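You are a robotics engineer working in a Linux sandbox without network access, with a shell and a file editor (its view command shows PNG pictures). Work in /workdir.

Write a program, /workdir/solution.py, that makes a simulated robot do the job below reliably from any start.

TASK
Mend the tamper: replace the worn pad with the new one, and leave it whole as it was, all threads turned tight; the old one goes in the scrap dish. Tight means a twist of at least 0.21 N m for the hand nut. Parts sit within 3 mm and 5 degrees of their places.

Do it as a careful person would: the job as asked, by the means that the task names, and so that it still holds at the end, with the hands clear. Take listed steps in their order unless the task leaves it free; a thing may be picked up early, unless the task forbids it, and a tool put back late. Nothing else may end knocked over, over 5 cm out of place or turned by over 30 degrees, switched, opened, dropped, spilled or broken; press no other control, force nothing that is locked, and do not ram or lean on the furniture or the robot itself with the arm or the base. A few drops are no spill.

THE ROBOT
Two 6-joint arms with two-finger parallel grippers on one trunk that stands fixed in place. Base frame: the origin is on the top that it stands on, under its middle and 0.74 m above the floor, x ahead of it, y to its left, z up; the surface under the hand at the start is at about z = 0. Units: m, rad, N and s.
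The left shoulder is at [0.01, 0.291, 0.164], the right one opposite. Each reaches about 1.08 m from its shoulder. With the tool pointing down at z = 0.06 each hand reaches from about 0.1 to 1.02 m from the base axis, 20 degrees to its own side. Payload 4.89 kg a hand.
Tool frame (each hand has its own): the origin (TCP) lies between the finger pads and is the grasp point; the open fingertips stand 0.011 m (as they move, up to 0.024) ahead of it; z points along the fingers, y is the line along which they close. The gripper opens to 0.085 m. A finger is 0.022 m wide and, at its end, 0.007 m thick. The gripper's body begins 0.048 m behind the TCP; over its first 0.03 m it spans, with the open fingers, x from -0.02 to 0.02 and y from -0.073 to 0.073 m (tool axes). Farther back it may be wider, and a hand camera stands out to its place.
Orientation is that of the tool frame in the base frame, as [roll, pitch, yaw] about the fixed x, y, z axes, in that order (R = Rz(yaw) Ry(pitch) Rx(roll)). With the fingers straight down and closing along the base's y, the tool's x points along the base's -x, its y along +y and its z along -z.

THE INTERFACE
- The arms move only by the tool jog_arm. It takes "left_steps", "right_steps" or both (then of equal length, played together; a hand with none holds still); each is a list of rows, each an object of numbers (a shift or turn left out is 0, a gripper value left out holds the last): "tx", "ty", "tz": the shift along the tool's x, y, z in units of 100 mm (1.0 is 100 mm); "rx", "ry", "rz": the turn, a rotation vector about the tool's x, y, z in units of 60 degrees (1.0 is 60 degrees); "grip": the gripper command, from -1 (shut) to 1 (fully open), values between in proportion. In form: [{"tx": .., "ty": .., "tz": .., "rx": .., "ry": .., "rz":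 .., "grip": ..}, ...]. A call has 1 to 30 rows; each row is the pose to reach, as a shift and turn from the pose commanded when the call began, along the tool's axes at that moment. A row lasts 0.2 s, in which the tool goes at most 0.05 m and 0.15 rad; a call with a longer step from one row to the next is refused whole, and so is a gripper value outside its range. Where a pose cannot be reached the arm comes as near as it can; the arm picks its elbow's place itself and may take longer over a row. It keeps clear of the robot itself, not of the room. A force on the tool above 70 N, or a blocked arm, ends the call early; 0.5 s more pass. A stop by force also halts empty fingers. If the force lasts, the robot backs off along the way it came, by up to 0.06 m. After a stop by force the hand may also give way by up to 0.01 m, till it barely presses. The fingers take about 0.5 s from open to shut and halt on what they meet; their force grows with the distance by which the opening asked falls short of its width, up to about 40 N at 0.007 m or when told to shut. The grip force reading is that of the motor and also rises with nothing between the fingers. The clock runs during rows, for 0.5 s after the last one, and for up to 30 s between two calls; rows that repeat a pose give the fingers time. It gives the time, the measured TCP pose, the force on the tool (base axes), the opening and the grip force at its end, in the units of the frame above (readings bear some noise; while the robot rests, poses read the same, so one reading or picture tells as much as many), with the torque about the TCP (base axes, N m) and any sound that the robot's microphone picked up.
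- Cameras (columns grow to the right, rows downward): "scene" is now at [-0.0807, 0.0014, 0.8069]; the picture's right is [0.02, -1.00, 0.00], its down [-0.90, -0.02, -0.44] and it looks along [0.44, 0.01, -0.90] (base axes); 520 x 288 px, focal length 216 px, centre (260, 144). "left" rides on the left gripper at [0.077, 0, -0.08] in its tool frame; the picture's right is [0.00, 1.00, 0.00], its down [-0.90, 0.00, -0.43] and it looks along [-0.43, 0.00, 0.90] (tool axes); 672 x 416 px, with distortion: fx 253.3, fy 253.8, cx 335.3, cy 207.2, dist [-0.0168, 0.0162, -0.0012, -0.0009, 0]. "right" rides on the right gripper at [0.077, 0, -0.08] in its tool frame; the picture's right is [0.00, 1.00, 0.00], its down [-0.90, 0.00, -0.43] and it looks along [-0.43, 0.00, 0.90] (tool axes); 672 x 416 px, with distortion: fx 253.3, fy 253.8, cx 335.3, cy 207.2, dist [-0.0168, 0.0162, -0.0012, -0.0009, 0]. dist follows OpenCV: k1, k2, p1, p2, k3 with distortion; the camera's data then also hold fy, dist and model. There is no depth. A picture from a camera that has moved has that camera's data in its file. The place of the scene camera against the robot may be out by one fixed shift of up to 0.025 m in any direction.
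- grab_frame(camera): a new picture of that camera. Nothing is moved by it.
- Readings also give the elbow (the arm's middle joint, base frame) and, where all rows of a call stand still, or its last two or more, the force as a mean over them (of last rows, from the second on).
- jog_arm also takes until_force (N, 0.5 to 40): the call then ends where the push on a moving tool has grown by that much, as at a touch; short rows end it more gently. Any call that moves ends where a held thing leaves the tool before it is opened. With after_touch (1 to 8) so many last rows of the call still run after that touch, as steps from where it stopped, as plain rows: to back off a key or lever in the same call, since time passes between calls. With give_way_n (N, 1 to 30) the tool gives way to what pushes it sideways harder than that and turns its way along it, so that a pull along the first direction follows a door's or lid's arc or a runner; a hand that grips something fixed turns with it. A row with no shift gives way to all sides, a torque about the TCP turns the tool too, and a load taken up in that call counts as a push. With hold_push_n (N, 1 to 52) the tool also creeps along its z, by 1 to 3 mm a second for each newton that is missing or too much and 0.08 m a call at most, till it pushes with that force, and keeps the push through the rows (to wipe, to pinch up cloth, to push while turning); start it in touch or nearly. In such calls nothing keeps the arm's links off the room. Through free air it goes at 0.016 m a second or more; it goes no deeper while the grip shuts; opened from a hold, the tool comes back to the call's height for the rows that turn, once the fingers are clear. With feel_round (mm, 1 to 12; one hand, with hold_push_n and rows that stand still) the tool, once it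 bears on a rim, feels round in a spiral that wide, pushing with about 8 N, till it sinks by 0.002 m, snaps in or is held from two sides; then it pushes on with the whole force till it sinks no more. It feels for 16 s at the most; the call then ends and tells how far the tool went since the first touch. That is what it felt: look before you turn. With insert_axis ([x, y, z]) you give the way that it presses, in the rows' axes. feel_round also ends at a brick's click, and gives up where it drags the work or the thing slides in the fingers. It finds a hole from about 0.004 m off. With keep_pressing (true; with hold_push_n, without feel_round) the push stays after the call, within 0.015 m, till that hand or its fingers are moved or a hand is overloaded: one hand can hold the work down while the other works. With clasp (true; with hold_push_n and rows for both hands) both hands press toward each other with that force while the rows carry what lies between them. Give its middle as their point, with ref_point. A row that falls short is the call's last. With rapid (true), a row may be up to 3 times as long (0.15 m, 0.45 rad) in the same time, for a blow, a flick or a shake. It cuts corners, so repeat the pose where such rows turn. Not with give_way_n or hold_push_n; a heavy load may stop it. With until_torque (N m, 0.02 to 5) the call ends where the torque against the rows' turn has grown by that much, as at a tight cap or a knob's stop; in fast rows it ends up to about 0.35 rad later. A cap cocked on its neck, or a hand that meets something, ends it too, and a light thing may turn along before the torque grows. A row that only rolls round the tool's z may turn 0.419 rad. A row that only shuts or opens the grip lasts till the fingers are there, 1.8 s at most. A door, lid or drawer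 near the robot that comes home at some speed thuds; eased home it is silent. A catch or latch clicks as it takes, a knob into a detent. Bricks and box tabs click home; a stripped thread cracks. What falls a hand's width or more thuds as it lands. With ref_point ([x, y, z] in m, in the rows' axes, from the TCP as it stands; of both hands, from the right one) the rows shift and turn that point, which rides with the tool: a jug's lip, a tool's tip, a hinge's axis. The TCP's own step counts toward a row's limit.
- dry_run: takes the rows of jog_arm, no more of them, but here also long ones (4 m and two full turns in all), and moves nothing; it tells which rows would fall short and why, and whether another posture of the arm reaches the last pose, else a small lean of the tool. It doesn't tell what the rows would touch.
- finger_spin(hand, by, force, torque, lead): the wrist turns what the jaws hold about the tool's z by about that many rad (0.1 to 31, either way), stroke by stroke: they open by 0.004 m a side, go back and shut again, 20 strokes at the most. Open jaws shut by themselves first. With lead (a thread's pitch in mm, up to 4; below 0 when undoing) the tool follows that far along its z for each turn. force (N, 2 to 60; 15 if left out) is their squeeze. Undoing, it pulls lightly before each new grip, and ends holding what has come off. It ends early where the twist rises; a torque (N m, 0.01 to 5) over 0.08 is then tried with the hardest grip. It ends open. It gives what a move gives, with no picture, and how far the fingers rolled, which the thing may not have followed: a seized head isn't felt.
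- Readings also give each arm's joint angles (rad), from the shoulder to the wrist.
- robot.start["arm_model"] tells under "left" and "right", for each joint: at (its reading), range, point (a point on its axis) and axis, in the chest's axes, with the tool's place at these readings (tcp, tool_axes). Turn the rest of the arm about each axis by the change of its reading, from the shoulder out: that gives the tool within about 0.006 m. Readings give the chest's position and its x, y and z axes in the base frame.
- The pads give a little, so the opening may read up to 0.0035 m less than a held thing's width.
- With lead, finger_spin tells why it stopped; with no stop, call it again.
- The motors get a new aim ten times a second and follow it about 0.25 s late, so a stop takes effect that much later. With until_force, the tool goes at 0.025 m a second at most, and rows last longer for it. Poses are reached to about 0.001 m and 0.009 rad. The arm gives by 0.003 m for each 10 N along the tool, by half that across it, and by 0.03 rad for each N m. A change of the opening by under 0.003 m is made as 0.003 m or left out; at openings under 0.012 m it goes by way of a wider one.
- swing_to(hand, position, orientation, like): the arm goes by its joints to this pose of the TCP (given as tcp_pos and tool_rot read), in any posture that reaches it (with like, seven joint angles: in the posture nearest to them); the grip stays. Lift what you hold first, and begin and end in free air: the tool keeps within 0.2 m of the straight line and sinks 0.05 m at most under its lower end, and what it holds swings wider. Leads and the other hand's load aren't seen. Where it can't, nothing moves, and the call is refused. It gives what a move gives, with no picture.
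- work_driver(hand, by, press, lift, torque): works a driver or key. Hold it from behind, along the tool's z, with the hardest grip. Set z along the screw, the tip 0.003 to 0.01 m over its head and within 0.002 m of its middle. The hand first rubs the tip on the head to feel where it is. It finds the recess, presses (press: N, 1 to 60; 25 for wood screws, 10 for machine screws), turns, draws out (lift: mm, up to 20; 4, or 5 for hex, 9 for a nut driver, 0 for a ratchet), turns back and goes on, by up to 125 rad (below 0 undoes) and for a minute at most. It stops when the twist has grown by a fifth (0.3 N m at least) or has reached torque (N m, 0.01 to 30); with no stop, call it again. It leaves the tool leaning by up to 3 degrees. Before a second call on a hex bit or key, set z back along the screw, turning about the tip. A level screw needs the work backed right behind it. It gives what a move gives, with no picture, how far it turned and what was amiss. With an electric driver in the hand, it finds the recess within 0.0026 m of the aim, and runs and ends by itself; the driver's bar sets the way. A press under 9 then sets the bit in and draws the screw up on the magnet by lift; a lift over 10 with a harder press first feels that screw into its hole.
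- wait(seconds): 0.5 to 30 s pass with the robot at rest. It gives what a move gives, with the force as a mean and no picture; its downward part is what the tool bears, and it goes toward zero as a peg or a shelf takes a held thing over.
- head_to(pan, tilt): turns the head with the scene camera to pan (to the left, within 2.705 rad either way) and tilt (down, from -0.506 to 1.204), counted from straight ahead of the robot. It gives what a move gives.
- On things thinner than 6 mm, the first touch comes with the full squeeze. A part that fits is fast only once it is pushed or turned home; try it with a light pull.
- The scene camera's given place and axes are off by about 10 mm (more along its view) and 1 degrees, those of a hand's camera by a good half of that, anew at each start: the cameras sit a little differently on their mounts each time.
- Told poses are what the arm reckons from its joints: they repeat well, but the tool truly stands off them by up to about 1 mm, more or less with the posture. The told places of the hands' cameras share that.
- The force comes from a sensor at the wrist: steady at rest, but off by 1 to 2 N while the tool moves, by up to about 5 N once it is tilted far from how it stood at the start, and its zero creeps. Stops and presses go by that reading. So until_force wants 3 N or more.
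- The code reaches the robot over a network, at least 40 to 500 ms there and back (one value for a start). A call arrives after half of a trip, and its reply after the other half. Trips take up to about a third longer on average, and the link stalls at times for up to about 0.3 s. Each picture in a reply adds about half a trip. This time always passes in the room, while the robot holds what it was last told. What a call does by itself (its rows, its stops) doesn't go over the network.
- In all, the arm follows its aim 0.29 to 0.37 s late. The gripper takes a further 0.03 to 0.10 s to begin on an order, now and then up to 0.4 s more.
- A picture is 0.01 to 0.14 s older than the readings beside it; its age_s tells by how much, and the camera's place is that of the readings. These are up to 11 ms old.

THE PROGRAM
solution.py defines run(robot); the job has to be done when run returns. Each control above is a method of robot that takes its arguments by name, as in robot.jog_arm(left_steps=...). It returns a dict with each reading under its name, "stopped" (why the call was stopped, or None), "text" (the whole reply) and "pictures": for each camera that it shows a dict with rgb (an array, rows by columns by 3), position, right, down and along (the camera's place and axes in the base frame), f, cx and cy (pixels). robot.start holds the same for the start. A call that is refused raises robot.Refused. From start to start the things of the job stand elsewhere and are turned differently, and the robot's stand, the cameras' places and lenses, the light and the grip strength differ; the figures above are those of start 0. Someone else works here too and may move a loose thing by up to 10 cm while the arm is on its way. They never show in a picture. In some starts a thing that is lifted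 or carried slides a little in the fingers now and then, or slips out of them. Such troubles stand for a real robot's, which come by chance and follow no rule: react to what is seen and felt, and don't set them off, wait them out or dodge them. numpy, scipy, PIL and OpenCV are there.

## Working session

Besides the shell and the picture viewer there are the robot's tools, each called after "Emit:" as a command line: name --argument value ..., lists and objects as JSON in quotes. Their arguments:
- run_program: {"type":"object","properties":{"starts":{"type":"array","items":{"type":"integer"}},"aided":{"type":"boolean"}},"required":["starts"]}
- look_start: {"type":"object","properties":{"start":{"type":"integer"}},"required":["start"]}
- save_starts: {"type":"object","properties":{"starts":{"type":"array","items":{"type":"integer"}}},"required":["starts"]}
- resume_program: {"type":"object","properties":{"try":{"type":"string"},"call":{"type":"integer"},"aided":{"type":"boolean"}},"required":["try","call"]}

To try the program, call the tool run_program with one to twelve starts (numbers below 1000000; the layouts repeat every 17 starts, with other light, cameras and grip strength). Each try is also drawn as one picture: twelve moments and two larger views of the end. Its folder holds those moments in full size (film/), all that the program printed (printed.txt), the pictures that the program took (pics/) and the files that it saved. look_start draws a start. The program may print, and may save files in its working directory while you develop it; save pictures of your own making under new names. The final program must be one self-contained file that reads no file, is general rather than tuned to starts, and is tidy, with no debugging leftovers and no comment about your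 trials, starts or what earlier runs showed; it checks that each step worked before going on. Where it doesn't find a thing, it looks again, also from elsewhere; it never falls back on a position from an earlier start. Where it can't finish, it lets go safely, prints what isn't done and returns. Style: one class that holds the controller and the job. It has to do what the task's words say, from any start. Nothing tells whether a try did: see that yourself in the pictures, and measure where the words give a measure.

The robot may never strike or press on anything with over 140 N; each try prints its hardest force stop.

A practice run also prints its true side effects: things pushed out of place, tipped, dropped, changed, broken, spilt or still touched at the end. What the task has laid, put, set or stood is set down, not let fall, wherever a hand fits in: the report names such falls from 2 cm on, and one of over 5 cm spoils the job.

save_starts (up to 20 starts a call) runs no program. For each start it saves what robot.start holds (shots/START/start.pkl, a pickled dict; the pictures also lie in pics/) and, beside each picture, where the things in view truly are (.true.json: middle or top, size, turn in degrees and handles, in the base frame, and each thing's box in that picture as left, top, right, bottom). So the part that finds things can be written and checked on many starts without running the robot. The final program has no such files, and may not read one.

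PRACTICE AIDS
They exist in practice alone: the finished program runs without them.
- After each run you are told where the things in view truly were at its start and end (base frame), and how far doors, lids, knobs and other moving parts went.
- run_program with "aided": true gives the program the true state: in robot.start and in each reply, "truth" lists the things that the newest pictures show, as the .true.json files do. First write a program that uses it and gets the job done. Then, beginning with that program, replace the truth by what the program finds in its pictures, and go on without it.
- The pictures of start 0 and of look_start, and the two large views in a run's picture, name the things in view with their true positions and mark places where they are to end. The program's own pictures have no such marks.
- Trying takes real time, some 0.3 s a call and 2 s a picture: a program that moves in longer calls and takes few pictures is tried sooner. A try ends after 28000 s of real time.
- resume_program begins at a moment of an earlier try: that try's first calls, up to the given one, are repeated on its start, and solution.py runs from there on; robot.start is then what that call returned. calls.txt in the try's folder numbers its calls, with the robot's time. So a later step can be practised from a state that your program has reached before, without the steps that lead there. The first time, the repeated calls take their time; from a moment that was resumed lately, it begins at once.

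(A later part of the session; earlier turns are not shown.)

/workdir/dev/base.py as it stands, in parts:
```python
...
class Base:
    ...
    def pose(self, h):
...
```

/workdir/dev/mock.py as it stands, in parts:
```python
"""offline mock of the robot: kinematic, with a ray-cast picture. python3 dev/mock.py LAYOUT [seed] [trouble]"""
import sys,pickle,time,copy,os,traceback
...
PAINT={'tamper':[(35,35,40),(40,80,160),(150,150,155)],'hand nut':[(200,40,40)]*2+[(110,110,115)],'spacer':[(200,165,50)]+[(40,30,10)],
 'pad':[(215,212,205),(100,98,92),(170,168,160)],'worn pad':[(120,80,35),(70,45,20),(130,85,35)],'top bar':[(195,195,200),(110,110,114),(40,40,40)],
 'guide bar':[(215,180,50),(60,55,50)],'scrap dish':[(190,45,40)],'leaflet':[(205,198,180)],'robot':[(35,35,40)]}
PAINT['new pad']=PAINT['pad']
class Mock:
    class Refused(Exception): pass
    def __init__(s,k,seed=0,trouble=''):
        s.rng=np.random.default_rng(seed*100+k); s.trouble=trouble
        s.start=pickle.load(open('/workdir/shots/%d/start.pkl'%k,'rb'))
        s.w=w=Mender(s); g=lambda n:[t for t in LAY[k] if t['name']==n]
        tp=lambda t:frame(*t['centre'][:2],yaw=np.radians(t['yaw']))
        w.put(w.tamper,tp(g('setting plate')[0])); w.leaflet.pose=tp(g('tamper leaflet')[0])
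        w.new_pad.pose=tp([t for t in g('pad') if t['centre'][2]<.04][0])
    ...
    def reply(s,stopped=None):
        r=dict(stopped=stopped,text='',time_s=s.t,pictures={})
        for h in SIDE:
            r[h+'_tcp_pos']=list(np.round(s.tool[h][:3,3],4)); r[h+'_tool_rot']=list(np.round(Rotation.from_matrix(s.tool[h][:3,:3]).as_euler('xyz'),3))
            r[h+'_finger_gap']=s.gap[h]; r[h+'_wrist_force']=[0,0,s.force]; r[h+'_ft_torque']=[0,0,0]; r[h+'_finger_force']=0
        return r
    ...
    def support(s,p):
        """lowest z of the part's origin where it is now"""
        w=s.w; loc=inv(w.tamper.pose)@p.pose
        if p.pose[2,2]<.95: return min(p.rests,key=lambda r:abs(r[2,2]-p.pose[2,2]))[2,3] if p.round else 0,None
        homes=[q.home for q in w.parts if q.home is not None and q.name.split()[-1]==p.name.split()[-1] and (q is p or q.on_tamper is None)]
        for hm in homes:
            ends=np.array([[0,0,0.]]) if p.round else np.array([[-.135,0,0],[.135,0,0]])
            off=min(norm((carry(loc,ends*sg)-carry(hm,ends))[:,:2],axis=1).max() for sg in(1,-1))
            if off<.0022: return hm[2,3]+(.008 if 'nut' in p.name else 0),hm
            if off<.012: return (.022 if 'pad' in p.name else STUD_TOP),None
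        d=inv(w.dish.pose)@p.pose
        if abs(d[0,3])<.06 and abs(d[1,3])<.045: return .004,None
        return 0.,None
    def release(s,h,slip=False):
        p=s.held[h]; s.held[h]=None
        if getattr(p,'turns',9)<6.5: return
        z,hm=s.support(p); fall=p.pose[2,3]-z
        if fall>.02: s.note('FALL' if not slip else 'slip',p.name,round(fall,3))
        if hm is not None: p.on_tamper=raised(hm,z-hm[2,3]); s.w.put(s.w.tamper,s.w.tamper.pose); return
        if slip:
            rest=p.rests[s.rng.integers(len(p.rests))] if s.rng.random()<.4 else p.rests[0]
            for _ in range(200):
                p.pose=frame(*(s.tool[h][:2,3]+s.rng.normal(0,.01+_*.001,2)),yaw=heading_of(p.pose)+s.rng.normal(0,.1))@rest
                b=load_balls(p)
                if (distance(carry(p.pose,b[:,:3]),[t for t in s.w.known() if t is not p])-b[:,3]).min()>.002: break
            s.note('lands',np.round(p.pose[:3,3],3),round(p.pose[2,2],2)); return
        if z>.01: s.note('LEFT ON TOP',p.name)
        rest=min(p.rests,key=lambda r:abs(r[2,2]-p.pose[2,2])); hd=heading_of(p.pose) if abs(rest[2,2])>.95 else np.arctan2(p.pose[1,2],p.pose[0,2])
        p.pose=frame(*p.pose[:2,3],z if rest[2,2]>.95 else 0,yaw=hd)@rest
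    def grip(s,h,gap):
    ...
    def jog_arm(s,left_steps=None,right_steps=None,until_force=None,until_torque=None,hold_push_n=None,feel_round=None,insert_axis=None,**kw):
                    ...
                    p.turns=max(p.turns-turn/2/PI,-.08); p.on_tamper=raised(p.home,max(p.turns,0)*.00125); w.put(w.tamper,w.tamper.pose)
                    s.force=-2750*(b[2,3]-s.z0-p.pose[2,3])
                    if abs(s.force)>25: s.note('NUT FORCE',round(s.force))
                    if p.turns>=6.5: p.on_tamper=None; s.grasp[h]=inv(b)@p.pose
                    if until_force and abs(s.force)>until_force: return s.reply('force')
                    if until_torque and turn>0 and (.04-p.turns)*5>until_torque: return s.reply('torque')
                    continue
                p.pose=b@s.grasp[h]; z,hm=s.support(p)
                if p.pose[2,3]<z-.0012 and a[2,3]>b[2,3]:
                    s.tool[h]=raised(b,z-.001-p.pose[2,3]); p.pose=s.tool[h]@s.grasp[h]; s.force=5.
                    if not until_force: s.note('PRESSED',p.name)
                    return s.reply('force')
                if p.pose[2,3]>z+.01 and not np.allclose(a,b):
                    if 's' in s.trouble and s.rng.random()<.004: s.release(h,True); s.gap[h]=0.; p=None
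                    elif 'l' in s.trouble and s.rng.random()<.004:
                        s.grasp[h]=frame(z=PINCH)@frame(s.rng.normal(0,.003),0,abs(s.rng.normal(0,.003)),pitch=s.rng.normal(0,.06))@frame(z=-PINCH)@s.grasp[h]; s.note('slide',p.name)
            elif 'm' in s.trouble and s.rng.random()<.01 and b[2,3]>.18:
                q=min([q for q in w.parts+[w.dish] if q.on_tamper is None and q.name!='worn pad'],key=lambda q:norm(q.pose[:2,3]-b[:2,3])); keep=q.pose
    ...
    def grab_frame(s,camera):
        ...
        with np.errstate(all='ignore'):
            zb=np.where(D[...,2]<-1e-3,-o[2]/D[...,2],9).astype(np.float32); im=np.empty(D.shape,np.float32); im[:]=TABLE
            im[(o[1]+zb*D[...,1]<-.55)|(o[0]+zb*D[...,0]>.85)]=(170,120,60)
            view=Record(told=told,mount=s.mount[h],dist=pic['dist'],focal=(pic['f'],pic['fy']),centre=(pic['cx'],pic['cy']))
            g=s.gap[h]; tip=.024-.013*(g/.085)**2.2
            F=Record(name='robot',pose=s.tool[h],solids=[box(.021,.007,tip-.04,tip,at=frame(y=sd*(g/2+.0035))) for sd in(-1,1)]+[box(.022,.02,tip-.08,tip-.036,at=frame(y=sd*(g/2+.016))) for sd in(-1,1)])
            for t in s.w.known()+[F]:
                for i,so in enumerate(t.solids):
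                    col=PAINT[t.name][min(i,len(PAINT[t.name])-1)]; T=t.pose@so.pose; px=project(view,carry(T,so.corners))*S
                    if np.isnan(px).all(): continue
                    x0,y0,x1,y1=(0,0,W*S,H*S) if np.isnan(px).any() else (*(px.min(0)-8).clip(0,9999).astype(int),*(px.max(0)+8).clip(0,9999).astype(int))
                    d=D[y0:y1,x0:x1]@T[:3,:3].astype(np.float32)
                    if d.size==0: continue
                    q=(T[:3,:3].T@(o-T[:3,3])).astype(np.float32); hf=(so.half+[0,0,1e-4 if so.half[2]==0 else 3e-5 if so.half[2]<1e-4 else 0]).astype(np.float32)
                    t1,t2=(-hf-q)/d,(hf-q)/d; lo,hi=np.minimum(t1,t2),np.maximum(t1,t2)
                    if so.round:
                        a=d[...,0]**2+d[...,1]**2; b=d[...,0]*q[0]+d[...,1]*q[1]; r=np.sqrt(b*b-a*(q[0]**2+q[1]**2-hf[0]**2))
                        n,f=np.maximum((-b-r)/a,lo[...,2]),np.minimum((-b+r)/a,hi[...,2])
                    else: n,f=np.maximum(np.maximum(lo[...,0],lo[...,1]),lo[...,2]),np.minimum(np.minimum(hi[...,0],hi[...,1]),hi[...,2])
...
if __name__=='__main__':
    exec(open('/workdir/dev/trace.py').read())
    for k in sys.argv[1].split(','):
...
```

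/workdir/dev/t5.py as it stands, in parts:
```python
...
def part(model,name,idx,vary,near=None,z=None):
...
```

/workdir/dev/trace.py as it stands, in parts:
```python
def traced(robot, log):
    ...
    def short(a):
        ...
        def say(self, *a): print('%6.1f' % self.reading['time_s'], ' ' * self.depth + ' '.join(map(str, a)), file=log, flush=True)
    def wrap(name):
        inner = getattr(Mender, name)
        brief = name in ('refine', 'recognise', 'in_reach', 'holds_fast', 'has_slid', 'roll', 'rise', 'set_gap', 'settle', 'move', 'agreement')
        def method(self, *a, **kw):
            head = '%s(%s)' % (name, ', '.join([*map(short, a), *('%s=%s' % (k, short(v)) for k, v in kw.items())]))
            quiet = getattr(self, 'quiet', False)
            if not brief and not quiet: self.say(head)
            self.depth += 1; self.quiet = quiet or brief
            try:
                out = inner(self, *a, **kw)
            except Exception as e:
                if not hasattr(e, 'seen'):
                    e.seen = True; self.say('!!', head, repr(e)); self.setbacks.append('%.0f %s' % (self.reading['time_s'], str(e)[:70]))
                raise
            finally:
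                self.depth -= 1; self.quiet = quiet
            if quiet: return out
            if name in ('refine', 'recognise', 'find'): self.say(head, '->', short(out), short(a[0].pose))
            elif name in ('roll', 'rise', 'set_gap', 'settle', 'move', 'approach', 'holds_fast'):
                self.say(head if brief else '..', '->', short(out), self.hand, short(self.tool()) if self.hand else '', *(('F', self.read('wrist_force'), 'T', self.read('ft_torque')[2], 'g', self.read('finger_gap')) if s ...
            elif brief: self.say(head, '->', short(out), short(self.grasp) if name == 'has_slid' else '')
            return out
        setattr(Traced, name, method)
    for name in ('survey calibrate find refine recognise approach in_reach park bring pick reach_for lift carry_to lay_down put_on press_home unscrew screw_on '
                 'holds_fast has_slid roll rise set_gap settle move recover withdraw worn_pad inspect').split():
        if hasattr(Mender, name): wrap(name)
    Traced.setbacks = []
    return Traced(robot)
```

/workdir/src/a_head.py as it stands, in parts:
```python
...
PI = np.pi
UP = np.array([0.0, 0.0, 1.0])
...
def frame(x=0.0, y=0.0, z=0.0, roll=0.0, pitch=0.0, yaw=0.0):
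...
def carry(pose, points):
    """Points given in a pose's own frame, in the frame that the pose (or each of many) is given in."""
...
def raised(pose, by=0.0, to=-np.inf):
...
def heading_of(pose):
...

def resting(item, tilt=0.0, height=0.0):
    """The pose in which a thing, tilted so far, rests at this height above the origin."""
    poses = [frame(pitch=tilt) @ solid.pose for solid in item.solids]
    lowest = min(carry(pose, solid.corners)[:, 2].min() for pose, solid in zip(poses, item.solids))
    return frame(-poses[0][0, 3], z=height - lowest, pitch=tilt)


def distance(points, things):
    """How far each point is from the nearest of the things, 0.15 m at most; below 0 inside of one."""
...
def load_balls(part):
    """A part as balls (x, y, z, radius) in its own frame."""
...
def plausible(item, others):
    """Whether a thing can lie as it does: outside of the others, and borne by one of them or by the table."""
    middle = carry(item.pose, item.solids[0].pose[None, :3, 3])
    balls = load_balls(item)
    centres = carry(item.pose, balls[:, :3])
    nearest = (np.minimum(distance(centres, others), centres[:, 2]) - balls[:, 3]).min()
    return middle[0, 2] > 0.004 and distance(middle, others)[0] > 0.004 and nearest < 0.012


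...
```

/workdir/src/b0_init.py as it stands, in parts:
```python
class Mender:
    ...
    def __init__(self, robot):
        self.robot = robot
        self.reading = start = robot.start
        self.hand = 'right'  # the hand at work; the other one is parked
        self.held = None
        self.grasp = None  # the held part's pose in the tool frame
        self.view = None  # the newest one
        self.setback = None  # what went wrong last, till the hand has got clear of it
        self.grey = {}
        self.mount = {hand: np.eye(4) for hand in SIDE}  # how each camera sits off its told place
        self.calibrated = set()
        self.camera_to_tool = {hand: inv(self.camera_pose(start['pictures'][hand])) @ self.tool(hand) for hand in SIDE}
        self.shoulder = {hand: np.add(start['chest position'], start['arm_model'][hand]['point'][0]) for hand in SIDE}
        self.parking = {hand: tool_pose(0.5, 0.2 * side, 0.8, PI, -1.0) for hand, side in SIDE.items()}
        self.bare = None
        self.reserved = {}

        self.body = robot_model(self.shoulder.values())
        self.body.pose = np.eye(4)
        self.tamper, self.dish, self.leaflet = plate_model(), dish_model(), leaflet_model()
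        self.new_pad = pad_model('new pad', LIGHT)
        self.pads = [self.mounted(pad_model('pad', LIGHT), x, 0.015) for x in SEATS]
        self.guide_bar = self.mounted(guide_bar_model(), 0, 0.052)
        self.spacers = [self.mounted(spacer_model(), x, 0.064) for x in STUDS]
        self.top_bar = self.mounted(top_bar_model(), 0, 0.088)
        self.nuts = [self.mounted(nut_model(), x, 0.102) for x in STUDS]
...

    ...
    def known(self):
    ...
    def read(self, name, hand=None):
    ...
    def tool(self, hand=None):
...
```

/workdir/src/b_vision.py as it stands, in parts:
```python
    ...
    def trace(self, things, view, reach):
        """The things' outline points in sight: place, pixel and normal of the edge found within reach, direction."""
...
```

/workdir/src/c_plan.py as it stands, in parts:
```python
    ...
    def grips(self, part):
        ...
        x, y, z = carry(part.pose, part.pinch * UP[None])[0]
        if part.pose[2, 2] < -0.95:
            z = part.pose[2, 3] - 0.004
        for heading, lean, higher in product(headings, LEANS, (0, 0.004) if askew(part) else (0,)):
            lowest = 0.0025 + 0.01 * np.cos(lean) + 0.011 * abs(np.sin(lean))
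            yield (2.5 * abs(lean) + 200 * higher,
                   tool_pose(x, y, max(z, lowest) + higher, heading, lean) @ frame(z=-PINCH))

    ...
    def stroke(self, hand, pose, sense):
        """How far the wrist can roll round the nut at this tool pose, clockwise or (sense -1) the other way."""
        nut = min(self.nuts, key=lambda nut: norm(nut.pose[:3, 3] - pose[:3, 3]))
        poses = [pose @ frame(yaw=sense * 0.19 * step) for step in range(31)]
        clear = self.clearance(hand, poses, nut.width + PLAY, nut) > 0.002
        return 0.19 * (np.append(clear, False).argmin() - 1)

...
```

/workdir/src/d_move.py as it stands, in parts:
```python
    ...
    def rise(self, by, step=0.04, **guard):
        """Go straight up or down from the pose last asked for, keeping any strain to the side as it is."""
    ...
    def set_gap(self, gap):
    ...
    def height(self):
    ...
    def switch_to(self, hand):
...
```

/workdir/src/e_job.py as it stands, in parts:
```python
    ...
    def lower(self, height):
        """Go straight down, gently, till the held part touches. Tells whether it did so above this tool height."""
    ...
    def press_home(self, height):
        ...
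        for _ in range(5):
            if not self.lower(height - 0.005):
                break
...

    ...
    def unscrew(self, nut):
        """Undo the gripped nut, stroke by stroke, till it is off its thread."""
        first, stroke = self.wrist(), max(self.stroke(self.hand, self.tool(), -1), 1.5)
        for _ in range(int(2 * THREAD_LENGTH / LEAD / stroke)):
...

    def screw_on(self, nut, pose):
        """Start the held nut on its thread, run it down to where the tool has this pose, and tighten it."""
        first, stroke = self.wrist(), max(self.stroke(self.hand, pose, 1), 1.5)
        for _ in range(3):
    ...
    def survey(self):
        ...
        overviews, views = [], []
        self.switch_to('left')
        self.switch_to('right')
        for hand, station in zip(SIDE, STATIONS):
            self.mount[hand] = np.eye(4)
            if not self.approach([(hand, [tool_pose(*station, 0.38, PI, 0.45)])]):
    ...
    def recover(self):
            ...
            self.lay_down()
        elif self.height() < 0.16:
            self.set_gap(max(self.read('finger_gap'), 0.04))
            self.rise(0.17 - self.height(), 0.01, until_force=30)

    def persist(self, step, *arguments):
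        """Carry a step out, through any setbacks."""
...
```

```bash
cd /workdir; cat > dev/ed.py <<'EOF'
def edit(path, pairs):
    s=open(path).read()
    for a,b in pairs:
        assert s.count(a)==1,(path,s.count(a),a)
        s=s.replace(a,b)
    open(path,'w').write(s)
EOF
python3 - <<'EOF'
exec(open('dev/ed.py').read())
edit('src/c_plan.py',[("""        if part.pose[2, 2] < -0.95:
            z = part.pose[2, 3] - 0.004
""",""),
("poses = [pose @ frame(yaw=sense * 0.19 * step) for step in range(31)]","poses = [raised(pose, 0.003) @ frame(yaw=sense * 0.19 * step) for step in range(31)]")])
edit('src/b0_init.py',[("self.hand = 'right'","self.hand = 'left'")])
edit('src/e_job.py',[("""        self.switch_to('left')
        self.switch_to('right')
""","""        self.switch_to('right')
        self.switch_to('left')
"""),
("self.lower(height - 0.005)","self.lower(height - 0.007)"),
("""        elif self.height() < 0.16:
            self.set_gap(max(self.read('finger_gap'), 0.04))
            self.rise(0.17 - self.height(), 0.01, until_force=30)
""","""        else:
            self.set_gap(max(self.read('finger_gap'), 0.04))
            self.rise(max(0.17 - self.height(), 0), 0.01, until_force=30)
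"""),
("max(self.stroke(self.hand, self.tool(), -1), 1.5)","self.stroke(self.hand, self.tool(), -1)"),
("max(self.stroke(self.hand, pose, 1), 1.5)","self.stroke(self.hand, pose, 1)")])
edit('src/c_plan.py',[("        return 0.19 * (np.append(clear, False).argmin() - 1)","        return 0.19 * max(np.append(clear, False).argmin() - 1, 5)")])
edit('dev/mock.py',[
("if p.pose[2,2]<.95: return min(p.rests,key=lambda r:abs(r[2,2]-p.pose[2,2]))[2,3] if p.round else 0,None",
 "if p.pose[2,2]<.95: return resting(p,np.arccos(p.pose[2,2]))[2,3] if p.round else 0,None"),
("""            rest=p.rests[s.rng.integers(len(p.rests))] if s.rng.random()<.4 else p.rests[0]
            for _ in range(200):
                p.pose=frame(*(s.tool[h][:2,3]+s.rng.normal(0,.01+_*.001,2)),yaw=heading_of(p.pose)+s.rng.normal(0,.1))@rest
                b=load_balls(p)
                if (distance(carry(p.pose,b[:,:3]),[t for t in s.w.known() if t is not p])-b[:,3]).min()>.002: break
""","""            tilt=s.rng.choice(REST.get(p.name,[0])) if s.rng.random()<.4 else 0; O=[t for t in s.w.known() if t is not p]; hd=heading_of(p.pose)
            pts=np.vstack([carry(so.pose,so.corners) for so in p.solids if so.filled]+[np.array([[x,y,0] for x in np.linspace(-1,1,61) for y in(-1,-.5,0,.5,1)])*(p.solids[0].half*[1,1,0] if not p.round else .005)])
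            def drop(P):
                z=np.arange(.13,-.002,-.0005); c=carry(P,pts); c=c[None]+z[:,None,None]*UP; ok=(np.minimum(distance(c,O),c[...,2])>-1e-6).all(1); return z[max(np.append(ok,False).argmin()-1,0)]
            for _ in range(200):
                base=frame(*(s.tool[h][:2,3]+s.rng.normal(0,.01+_*.001,2)),yaw=hd+s.rng.normal(0,.1 if not p.round else 3))
                if p.round:
                    P=base@resting(p,tilt); z=drop(P); p.pose=raised(P,0)*1; p.pose[2,3]+=max(z,0)
                    if z<.001 or all(distance(np.array([[base[0,3]+dx,base[1,3]+dy,z-.001]]),O)[0]<0 for dx,dy in((.006,0),(-.006,0),(0,.006),(0,-.006))): break
                else:
                    c=[base@resting(p,t) for t in np.linspace(-.4,.4,17)]; c=[frame(z=max(drop(P),0))@P for P in c]; p.pose=min(c,key=lambda P:P[2,3])
                    if p.pose[2,3]<.065 or _>5: break
"""),
("""        rest=min(p.rests,key=lambda r:abs(r[2,2]-p.pose[2,2])); hd=heading_of(p.pose) if abs(rest[2,2])>.95 else np.arctan2(p.pose[1,2],p.pose[0,2])
""","""        rest=min([resting(p,t) for t in [0]+REST.get(p.name,[])],key=lambda r:abs(r[2,2]-p.pose[2,2])); hd=heading_of(p.pose) if abs(rest[2,2])>.95 else np.arctan2(p.pose[1,2],p.pose[0,2])
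        if rest[2,2]<.95: p.pose=frame(*(p.pose@p.solids[0].pose)[:3,3])
"""),
("class Mock:","REST={'hand nut':[.77,PI/2,PI],'spacer':[PI/2]}\nclass Mock:"),
("""            r[h+'_finger_gap']=s.gap[h];""","""            if getattr(s.held[h],'turns',9)<6.5: r[h+'_tcp_pos'][2]=round(s.held[h].pose[2,3]+s.z0,4)
            r[h+'_finger_gap']=s.gap[h];"""),
("""                if p.pose[2,3]<z-.0012 and a[2,3]>b[2,3]:""","""                if p.pose[2,3]<z-.0012 and a[2,3]>b[2,3]:
                    s.pressed=True"""),
("col=PAINT[t.name][min(i,len(PAINT[t.name])-1)];","col=PAINT[t.name][min(i,len(PAINT[t.name])-1)]\n                    if t.name=='scrap dish' and i==0: continue\n                   "),
])
edit('dev/trace.py',[("'holds_fast', 'has_slid', 'roll'","'holds_fast', 'roll'"),("'holds_fast has_slid roll rise set_gap settle move recover withdraw worn_pad inspect'","'holds_fast roll rise set_gap settle move recover withdraw worn_pad check_dish tighten'"),
("self.say(head, '->', short(out), short(self.grasp) if name == 'has_slid' else '')","self.say(head, '->', short(out))")])
EOF
(python3 dev/mock.py 0,2,4,6,8,10,12,14,16 > /tmp/a.txt 2>&1 & python3 dev/mock.py 1,3,5,7,9,11,13,15 > /tmp/b.txt 2>&1; wait); cat /tmp/a.txt /tmp/b.txt | cut -c1-250
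```

```text
Still running in the background as job /tmp/bash_jobs.1000/c1015af8f6f5 (pid 4178).
```

```bash
cat /tmp/a.txt /tmp/b.txt | cut -c1-300; top -bn1 | head -12
```

```text
Stopped: the leaflet is nowhere to be seen. Not done: take the tamper apart, put the worn pad in the scrap dish, fit the new pad, build the tamper up.
LAYOUT 0 ['new pad', 'worn not in dish'] sim 689 s, 186 calls, 144 pics, real 97 s setbacks ['85 the leaflet is nowhere to be seen', '170 the leaflet is nowhere to be seen', '256 the leaflet is nowhere to be seen', '341 the leaflet is nowhere to be seen', '426 the leaflet is nowhere to be seen', '51
Stopped: the leaflet is nowhere to be seen. Not done: take the tamper apart, put the worn pad in the scrap dish, fit the new pad, build the tamper up.
LAYOUT 2 ['new pad', 'worn not in dish'] sim 724 s, 202 calls, 152 pics, real 99 s setbacks ['90 the leaflet is nowhere to be seen', '179 the leaflet is nowhere to be seen', '269 the leaflet is nowhere to be seen', '359 the leaflet is nowhere to be seen', '448 the leaflet is nowhere to be seen', '53
Stopped: the leaflet is nowhere to be seen. Not done: take the tamper apart, put the worn pad in the scrap dish, fit the new pad, build the tamper up.
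LAYOUT 4 ['new pad', 'worn not in dish'] sim 665 s, 186 calls, 144 pics, real 95 s setbacks ['83 the leaflet is nowhere to be seen', '165 the leaflet is nowhere to be seen', '247 the leaflet is nowhere to be seen', '329 the leaflet is nowhere to be seen', '412 the leaflet is nowhere to be seen', '49
Stopped: the leaflet is nowhere to be seen. Not done: take the tamper apart, put the worn pad in the scrap dish, fit the new pad, build the tamper up.
LAYOUT 6 ['new pad', 'worn not in dish'] sim 706 s, 194 calls, 152 pics, real 93 s setbacks ['88 the leaflet is nowhere to be seen', '175 the leaflet is nowhere to be seen', '262 the leaflet is nowhere to be seen', '350 the leaflet is nowhere to be seen', '437 the leaflet is nowhere to be seen', '52
Stopped: the leaflet is nowhere to be seen. Not done: take the tamper apart, put the worn pad in the scrap dish, fit the new pad, build the tamper up.
LAYOUT 8 ['new pad', 'worn not in dish'] sim 714 s, 202 calls, 152 pics, real 90 s setbacks ['89 the leaflet is nowhere to be seen', '177 the leaflet is nowhere to be seen', '265 the leaflet is nowhere to be seen', '354 the leaflet is nowhere to be seen', '442 the leaflet is nowhere to be seen', '53
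Stopped: the leaflet is nowhere to be seen. Not done: take the tamper apart, put the worn pad in the scrap dish, fit the new pad, build the tamper up.
LAYOUT 10 ['new pad', 'worn not in dish'] sim 711 s, 194 calls, 152 pics, real 87 s setbacks ['89 the leaflet is nowhere to be seen', '176 the leaflet is nowhere to be seen', '264 the leaflet is nowhere to be seen', '352 the leaflet is nowhere to be seen', '440 the leaflet is nowhere to be seen', '5
Stopped: the leaflet is nowhere to be seen. Not done: take the tamper apart, put the worn pad in the scrap dish, fit the new pad, build the tamper up.
LAYOUT 1 ['new pad', 'worn not in dish'] sim 724 s, 198 calls, 152 pics, real 101 s setbacks ['88 the leaflet is nowhere to be seen', '180 the leaflet is nowhere to be seen', '267 the leaflet is nowhere to be seen', '355 the leaflet is nowhere to be seen', '442 the leaflet is nowhere to be seen', '5
Stopped: the leaflet is nowhere to be seen. Not done: take the tamper apart, put the worn pad in the scrap dish, fit the new pad, build the tamper up.
LAYOUT 3 ['new pad', 'worn not in dish'] sim 717 s, 202 calls, 152 pics, real 99 s setbacks ['89 the leaflet is nowhere to be seen', '178 the leaflet is nowhere to be seen', '266 the leaflet is nowhere to be seen', '355 the leaflet is nowhere to be seen', '444 the leaflet is nowhere to be seen', '53
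Stopped: the leaflet is nowhere to be seen. Not done: take the tamper apart, put the worn pad in the scrap dish, fit the new pad, build the tamper up.
LAYOUT 5 ['new pad', 'worn not in dish'] sim 709 s, 194 calls, 152 pics, real 98 s setbacks ['88 the leaflet is nowhere to be seen', '175 the leaflet is nowhere to be seen', '263 the leaflet is nowhere to be seen', '351 the leaflet is nowhere to be seen', '439 the leaflet is nowhere to be seen', '52
Stopped: the leaflet is nowhere to be seen. Not done: take the tamper apart, put the worn pad in the scrap dish, fit the new pad, build the tamper up.
LAYOUT 7 ['new pad', 'worn not in dish'] sim 634 s, 178 calls, 136 pics, real 85 s setbacks ['79 the leaflet is nowhere to be seen', '157 the leaflet is nowhere to be seen', '236 the leaflet is nowhere to be seen', '314 the leaflet is nowhere to be seen', '393 the leaflet is nowhere to be seen', '47
Stopped: the leaflet is nowhere to be seen. Not done: take the tamper apart, put the worn pad in the scrap dish, fit the new pad, build the tamper up.
LAYOUT 9 ['new pad', 'worn not in dish'] sim 718 s, 198 calls, 152 pics, real 86 s setbacks ['91 the leaflet is nowhere to be seen', '181 the leaflet is nowhere to be seen', '271 the leaflet is nowhere to be seen', '358 the leaflet is nowhere to be seen', '448 the leaflet is nowhere to be seen', '53
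Stopped: the leaflet is nowhere to be seen. Not done: take the tamper apart, put the worn pad in the scrap dish, fit the new pad, build the tamper up.
LAYOUT 11 ['new pad', 'worn not in dish'] sim 690 s, 186 calls, 144 pics, real 82 s setbacks ['86 the leaflet is nowhere to be seen', '171 the leaflet is nowhere to be seen', '257 the leaflet is nowhere to be seen', '342 the leaflet is nowhere to be seen', '427 the leaflet is nowhere to be seen', '5
top - 11:11:13 up  5:08,  0 users,  load average: 2.06, 1.81, 1.11
Tasks: 86 total, 3 running, 83 sleep, 0 d-sleep, 0 stopped, 0 zombie
%Cpu(s): 97.6 us,  2.4 sy,  0.0 ni,  0.0 id,  0.0 wa,  0.0 hi,  0.0 si,  0.0 st 
MiB Mem :   3984.7 total,   2868.7 free,    986.7 used,    354.3 buff/cache     
MiB Swap:      0.0 total,      0.0 free,      0.0 used.   2998.0 avail Mem 

  PID USER      PR  NI    VIRT    RES    SHR S  %CPU  %MEM     TIME+ COMMAND
 4184 agent     20   0  682984 333528  58024 R 100.0   8.2   9:40.98 python3.13
 4183 agent     20   0  719084 368616  58064 R  97.3   9.0   9:39.97 python3.13
    1 root      10 -10   66084  13668   9976 S   0.0   0.3   0:50.71 process_a+
    2 root      20   0       0      0      0 S   0.0   0.0   0:00.00 kthreadd
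    3 root      20   0       0      0      0 S   0.0   0.0   0:00.00 pool_work+
```

```bash
cd /workdir; kill -- -$(cat /tmp/bash_jobs.1000/c1015af8f6f5/pid); python3 - <<'EOF'
exec(open('dev/ed.py').read())
edit('src/a_head.py',[("""    centres = carry(item.pose, balls[:, :3])
    nearest = (np.minimum(distance(centres, others), centres[:, 2]) - balls[:, 3]).min()
    return middle[0, 2] > 0.004 and distance(middle, others)[0] > 0.004 and nearest < 0.012
""","""    nearest = (distance(carry(item.pose, balls[:, :3]), others) - balls[:, 3]).min()
    return distance(middle, others)[0] > 0.004 and (abs(lowest(item, item.pose)) < 0.005 or nearest < 0.012)
"""),
('''def resting(item, tilt=0.0, height=0.0):
    """The pose in which a thing, tilted so far, rests at this height above the origin."""
    poses = [frame(pitch=tilt) @ solid.pose for solid in item.solids]
    lowest = min(carry(pose, solid.corners)[:, 2].min() for pose, solid in zip(poses, item.solids))
    return frame(-poses[0][0, 3], z=height - lowest, pitch=tilt)
''','''def lowest(item, pose):
    return min(carry(pose @ solid.pose, solid.corners)[:, 2].min() for solid in item.solids)


def resting(item, tilt, height=0.0):
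    """The pose in which a thing, tilted so far, rests at this height above the origin."""
    tilted = frame(pitch=tilt)
    return frame(-(tilted @ item.solids[0].pose)[0, 3], z=height - lowest(item, tilted)) @ tilted
''')])
edit('src/c_plan.py',[("            lowest = 0.0025 + 0.01","            least = 0.0025 + 0.01"),("max(z, lowest) + higher","max(z, least) + higher")])
EOF
(timeout 500 python3 dev/mock.py 0,2,4,6,8,10,12,14,16 > /tmp/a.txt 2>&1 & timeout 500 python3 dev/mock.py 1,3,5,7,9,11,13,15 > /tmp/b.txt 2>&1; wait); cat /tmp/a.txt /tmp/b.txt | grep -v "is mended" | cut -c1-250
```

```text
LAYOUT 0 OK sim 935 s, 387 calls, 69 pics, real 24 s setbacks []
LAYOUT 2 OK sim 947 s, 389 calls, 72 pics, real 26 s setbacks []
LAYOUT 4 OK sim 923 s, 383 calls, 68 pics, real 26 s setbacks []
LAYOUT 6 OK sim 936 s, 386 calls, 72 pics, real 28 s setbacks []
LAYOUT 8 OK sim 976 s, 429 calls, 72 pics, real 28 s setbacks []
Stopped: no way to set the guide bar down. Not done: build the tamper up.
LAYOUT 10 ['guide bar', 'spacer', 'spacer', 'top bar', 'hand nut', 'hand nut', 'loose nut', 'loose nut'] sim 729 s, 313 calls, 64 pics, real 26 s setbacks ['538 no way to set the guide bar down', '563 no way to set the guide bar down', '588 no way to
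LAYOUT 12 OK sim 941 s, 386 calls, 72 pics, real 29 s setbacks []
LAYOUT 14 OK sim 940 s, 392 calls, 72 pics, real 28 s setbacks []
LAYOUT 16 OK sim 930 s, 386 calls, 72 pics, real 28 s setbacks []
LAYOUT 1 OK sim 936 s, 388 calls, 72 pics, real 27 s setbacks []
LAYOUT 3 OK sim 940 s, 388 calls, 72 pics, real 27 s setbacks []
LAYOUT 5 OK sim 930 s, 386 calls, 72 pics, real 28 s setbacks []
LAYOUT 7 OK sim 912 s, 380 calls, 67 pics, real 26 s setbacks []
LAYOUT 9 OK sim 1002 s, 441 calls, 71 pics, real 29 s setbacks []
LAYOUT 11 OK sim 932 s, 386 calls, 70 pics, real 27 s setbacks []
Stopped: the left camera could not be calibrated. Not done: take the tamper apart, put the worn pad in the scrap dish, fit the new pad, build the tamper up.
LAYOUT 13 ['new pad', 'worn not in dish'] sim 517 s, 138 calls, 104 pics, real 45 s setbacks ['63 the left camera could not be calibrated', '127 the left camera could not be calibrated', '190 the left camera could not be calibrated', '254 the left ca
LAYOUT 15 OK sim 913 s, 382 calls, 67 pics, real 26 s setbacks []
```

```bash
cd /workdir; head -75 /tmp/mock_13.log | grep -v "in_reach\|approach(" | cut -c1-170; echo; awk '$1>515 && $1<566' /tmp/mock_10.log | cut -c1-170 | head -70
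```

```text
   0.0 survey()
   0.0  park()
   3.4  park()
  10.3  .. -> [<0.4200 0.2000 0.3800 h-0.0 t25.8>] left <0.4200 0.2000 0.3800 h0.0 t26.0> F [0, 0, 0.0] T 0 g 0.085
  10.3  find(tamper, [view])
  10.3   recognise(tamper, [view]) -> True <0.2126 0.0465 0.0000 h-86.8 t0.0>
  10.3  find(tamper, [view]) -> None <0.2126 0.0465 0.0000 h-86.8 t0.0>
  10.3  calibrate(view)
  13.4   .. -> [<0.2126 0.0465 0.3000 h3.2 t0.0>] left <0.2130 0.0470 0.3000 h3.0 t0.0> F [0, 0, 0.0] T 0 g 0.085
  17.7   .. -> [<0.2126 0.0465 0.3000 h-86.8 t0.0>] left <0.2130 0.0470 0.3000 h-87.0 t0.0> F [0, 0, 0.0] T 0 g 0.085
  17.7   refine(tamper, [3], 0.025, calibrate=True) -> 0.4433 <0.2264 0.0326 0.0000 h-86.6 t0.0>
  22.0   .. -> [<0.2126 0.0465 0.3000 h-176.8 t0.0>] left <0.2130 0.0470 0.3000 h-177.0 t0.0> F [0, 0, 0.0] T 0 g 0.085
  22.0   refine(tamper, [4], 0.01875, calibrate=True) -> 0.2947 <0.2234 0.0309 0.0000 h-86.6 t0.0>
  32.1   .. -> [<0.2126 0.0465 0.3000 h93.2 t0.0>] left <0.2130 0.0470 0.3000 h93.0 t0.0> F [0, 0, 0.0] T 0 g 0.085
  32.1   refine(tamper, [5], 0.015, calibrate=True) -> 0.2835 <0.2266 0.0328 0.0000 h-86.7 t0.0>
  34.6   .. -> [<0.2301 -0.0270 0.1900 h93.3 t0.0>] left <0.2300 -0.0270 0.1900 h93.5 t0.0> F [0, 0, 0.0] T 0 g 0.085
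  34.6   refine(tamper, [6], 0.0125, calibrate=True) -> 0.2781 <0.2254 0.0334 0.0000 h-86.9 t0.0>
  38.9   .. -> [<0.2301 -0.0270 0.1900 h3.3 t0.0>] left <0.2300 -0.0270 0.1900 h3.5 t0.0> F [0, 0, 0.0] T 0 g 0.085
  43.2   .. -> [<0.2301 -0.0270 0.1900 h-86.7 t0.0>] left <0.2300 -0.0270 0.1900 h-86.5 t0.0> F [0, 0, 0.0] T 0 g 0.085
  47.5   .. -> [<0.2301 -0.0270 0.1900 h-176.7 t0.0>] left <0.2300 -0.0270 0.1900 h-176.5 t0.0> F [0, 0, 0.0] T 0 g 0.085
  50.0   .. -> [<0.2221 0.0933 0.1900 h-176.9 t0.0>] left <0.2220 0.0930 0.1900 h-177.0 t0.0> F [0, 0, 0.0] T 0 g 0.085
  54.3   .. -> [<0.2221 0.0933 0.1900 h-86.9 t0.0>] left <0.2220 0.0930 0.1900 h-87.0 t0.0> F [0, 0, 0.0] T 0 g 0.085
  58.6   .. -> [<0.2221 0.0933 0.1900 h3.1 t0.0>] left <0.2220 0.0930 0.1900 h3.0 t0.0> F [0, 0, 0.0] T 0 g 0.085
  62.9   .. -> [<0.2221 0.0933 0.1900 h93.1 t0.0>] left <0.2220 0.0930 0.1900 h93.0 t0.0> F [0, 0, 0.0] T 0 g 0.085
  62.9   refine(tamper, [13], calibrate=True) -> 0.3223 <0.2253 0.0335 0.0000 h-86.9 t0.0>
  62.9   !! calibrate(view) RuntimeError('the left camera could not be calibrated')
  62.9 recover()
  64.8  set_gap(0.085) -> None left <0.2220 0.0930 0.1900 h93.0 t0.0> F [0, 0, 0.0] T 0 g 0.085
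  66.0  rise(0, 0.01, until_force=30) -> False left <0.2220 0.0930 0.1900 h93.0 t0.0> F [0, 0, 0.0] T 0 g 0.085
  66.0 survey()
  66.0  park()
  70.4  park()
  74.1  .. -> [<0.4200 0.2000 0.3800 h-0.0 t25.8>] left <0.4200 0.2000 0.3800 h0.0 t26.0> F [0, 0, 0.0] T 0 g 0.085
  74.1  find(tamper, [view])
  74.1   recognise(tamper, [view]) -> True <0.2126 0.0465 0.0000 h-86.8 t0.0>
  74.1  find(tamper, [view]) -> None <0.2126 0.0465 0.0000 h-86.8 t0.0>
  74.1  calibrate(view)
  77.2   .. -> [<0.2126 0.0465 0.3000 h3.2 t0.0>] left <0.2130 0.0460 0.3000 h3.0 t0.0> F [0, 0, 0.0] T 0 g 0.085
  81.5   .. -> [<0.2126 0.0465 0.3000 h-86.8 t0.0>] left <0.2130 0.0460 0.3000 h-87.0 t0.0> F [0, 0, 0.0] T 0 g 0.085
  81.5   refine(tamper, [3], 0.025, calibrate=True) -> 0.4396 <0.2264 0.0326 -0.0000 h-86.6 t0.0>
  85.8   .. -> [<0.2126 0.0465 0.3000 h-176.8 t0.0>] left <0.2130 0.0460 0.3000 h-177.0 t0.0> F [0, 0, 0.0] T 0 g 0.085

 517.6    rise(-0.055, 0.002, until_force=5) -> False right <0.3940 0.1340 0.0810 h50.0 t0.0> F [0, 0, 0.0] T 0 g 0.014
 519.8    rise(-0.018, 0.002, until_force=5) -> True right <0.3940 0.1340 0.0690 h50.0 t0.0> F [0, 0, 5.0] T 0 g 0.014
 521.3   set_gap(0.032) -> None right <0.3940 0.1340 0.0690 h50.0 t0.0> F [0, 0, 0.0] T 0 g 0.032
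 523.1   rise(0.1217) -> False right <0.3940 0.1340 0.1910 h50.0 t0.0> F [0, 0, 0.0] T 0 g 0.032
 523.1 bring(guide bar, tamper)
 523.1  reach_for(guide bar, tamper)
 523.1   approach(<generator object Mender)
 523.1    in_reach([12]) -> True
 526.6   .. -> [<0.5480 -0.2400 0.2400 h70.0 t0.0> <0.5480 -0.2400 0.0255 h70.0 t0.0>] right <0.5480 -0.2400 0.2400 h70.0 t0.0> F [0, 0, 0.0] T 0 g 0.032
 528.1   set_gap(0.048) -> None right <0.5480 -0.2400 0.2400 h70.0 t0.0> F [0, 0, 0.0] T 0 g 0.048
 528.1   refine(guide bar, [view]) -> 0.9671 <0.5480 -0.2401 0.0000 h-110.0 t0.0>
 530.3   move(<0.5480 -0.2401 0.0855 h70.0 t0.0>) -> False right <0.5480 -0.2400 0.0850 h70.0 t0.0> F [0, 0, 0.0] T 0 g 0.048
 530.3   refine(guide bar, [view view], 0.002) -> 0.986 <0.5480 -0.2400 -0.0000 h-110.0 t0.0>
 531.9   settle(<0.5480 -0.2400 0.0855 h70.0 t0.0>) -> None right <0.5480 -0.2400 0.0850 h70.0 t0.0> F [0, 0, 0.0] T 0 g 0.048
 534.1   rise(-0.0595, 0.01, until_force=8) -> False right <0.5480 -0.2400 0.0250 h70.0 t0.0> F [0, 0, 0.0] T 0 g 0.048
 535.6  set_gap(0) -> None right <0.5480 -0.2400 0.0250 h70.0 t0.0> F [0, 0, 0.0] T 0 g 0.03
 535.6  lift(guide bar)
 537.8   rise(0.06, 0.01, until_force=15) -> False right <0.5480 -0.2400 0.0850 h70.0 t0.0> F [0, 0, 0.0] T 0 g 0.03
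 537.8  put_on()
 537.8   carry_to(tamper)
 537.8    approach(<generator object Mender)
 537.8    .. -> None right <0.5480 -0.2400 0.0850 h70.0 t0.0> F [0, 0, 0.0] T 0 g 0.03
 537.8    !! carry_to(tamper) RuntimeError('no way to set the guide bar down')
 537.8 recover()
 537.8  lift(guide bar)
 540.4   rise(0.0765, 0.01, until_force=15) -> False right <0.5480 -0.2400 0.1610 h70.0 t0.0> F [0, 0, 0.0] T 0 g 0.03
 540.4  lay_down()
 540.4   carry_to(None)
 540.4    approach(<generator object Mender)
 540.4     in_reach([4]) -> True
 542.3    .. -> [<0.5480 -0.1920 0.0850 h70.0 t0.0> <0.5480 -0.1920 0.0250 h70.0 t0.0>] right <0.5480 -0.1920 0.0850 h70.0 t0.0> F [0, 0, 0.0] T 0 g 0.03
 543.5   move(<0.5480 -0.1920 0.0450 h70.0 t0.0>) -> False right <0.5480 -0.1920 0.0450 h70.0 t0.0> F [0, 0, 0.0] T 0 g 0.03
 546.5   rise(-0.034, 0.002, until_force=5) -> True right <0.5480 -0.1920 0.0240 h70.0 t0.0> F [0, 0, 5.0] T 0 g 0.03
 548.0   set_gap(0.048) -> None right <0.5480 -0.1920 0.0240 h70.0 t0.0> F [0, 0, 0.0] T 0 g 0.048
 549.4   rise(0.06) -> False right <0.5480 -0.1920 0.0840 h70.0 t0.0> F [0, 0, 0.0] T 0 g 0.048
 549.4 bring(guide bar, tamper)
 549.4  reach_for(guide bar, tamper)
 549.4   approach(<generator object Mender)
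 549.4    in_reach([5]) -> True
 551.5   .. -> [<0.5480 -0.1920 0.2400 h70.0 t0.0> <0.5480 -0.1920 0.0255 h70.0 t0.0>] right <0.5480 -0.1920 0.2400 h70.0 t0.0> F [0, 0, 0.0] T 0 g 0.048
 553.0   set_gap(0.048) -> None right <0.5480 -0.1920 0.2400 h70.0 t0.0> F [0, 0, 0.0] T 0 g 0.048
 553.0   refine(guide bar, [view]) -> 0.9671 <0.5480 -0.1921 0.0000 h-110.0 t0.0>
 555.2   move(<0.5480 -0.1921 0.0855 h70.0 t0.0>) -> False right <0.5480 -0.1920 0.0850 h70.0 t0.0> F [0, 0, 0.0] T 0 g 0.048
 555.2   refine(guide bar, [view view], 0.002) -> 0.986 <0.5480 -0.1920 0.0000 h-110.0 t0.0>
 556.8   settle(<0.5480 -0.1920 0.0855 h70.0 t0.0>) -> None right <0.5480 -0.1920 0.0850 h70.0 t0.0> F [0, 0, 0.0] T 0 g 0.048
 559.0   rise(-0.0595, 0.01, until_force=8) -> False right <0.5480 -0.1920 0.0250 h70.0 t0.0> F [0, 0, 0.0] T 0 g 0.048
 560.5  set_gap(0) -> None right <0.5480 -0.1920 0.0250 h70.0 t0.0> F [0, 0, 0.0] T 0 g 0.03
 560.5  lift(guide bar)
 562.7   rise(0.06, 0.01, until_force=15) -> False right <0.5480 -0.1920 0.0850 h70.0 t0.0> F [0, 0, 0.0] T 0 g 0.03
 562.7  put_on()
 562.7   carry_to(tamper)
 562.7    approach(<generator object Mender)
 562.7    .. -> None right <0.5480 -0.1920 0.0850 h70.0 t0.0> F [0, 0, 0.0] T 0 g 0.03
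 562.7    !! carry_to(tamper) RuntimeError('no way to set the guide bar down')
 562.7 recover()
 562.7  lift(guide bar)
 565.3   rise(0.0765, 0.01, until_force=15) -> False right <0.5480 -0.1920 0.1610 h70.0 t0.0> F [0, 0, 0.0] T 0 g 0.03
 565.3  lay_down()
 565.3   carry_to(None)
 565.3    approach(<generator object Mender)
 565.3     in_reach([3]) -> True
```

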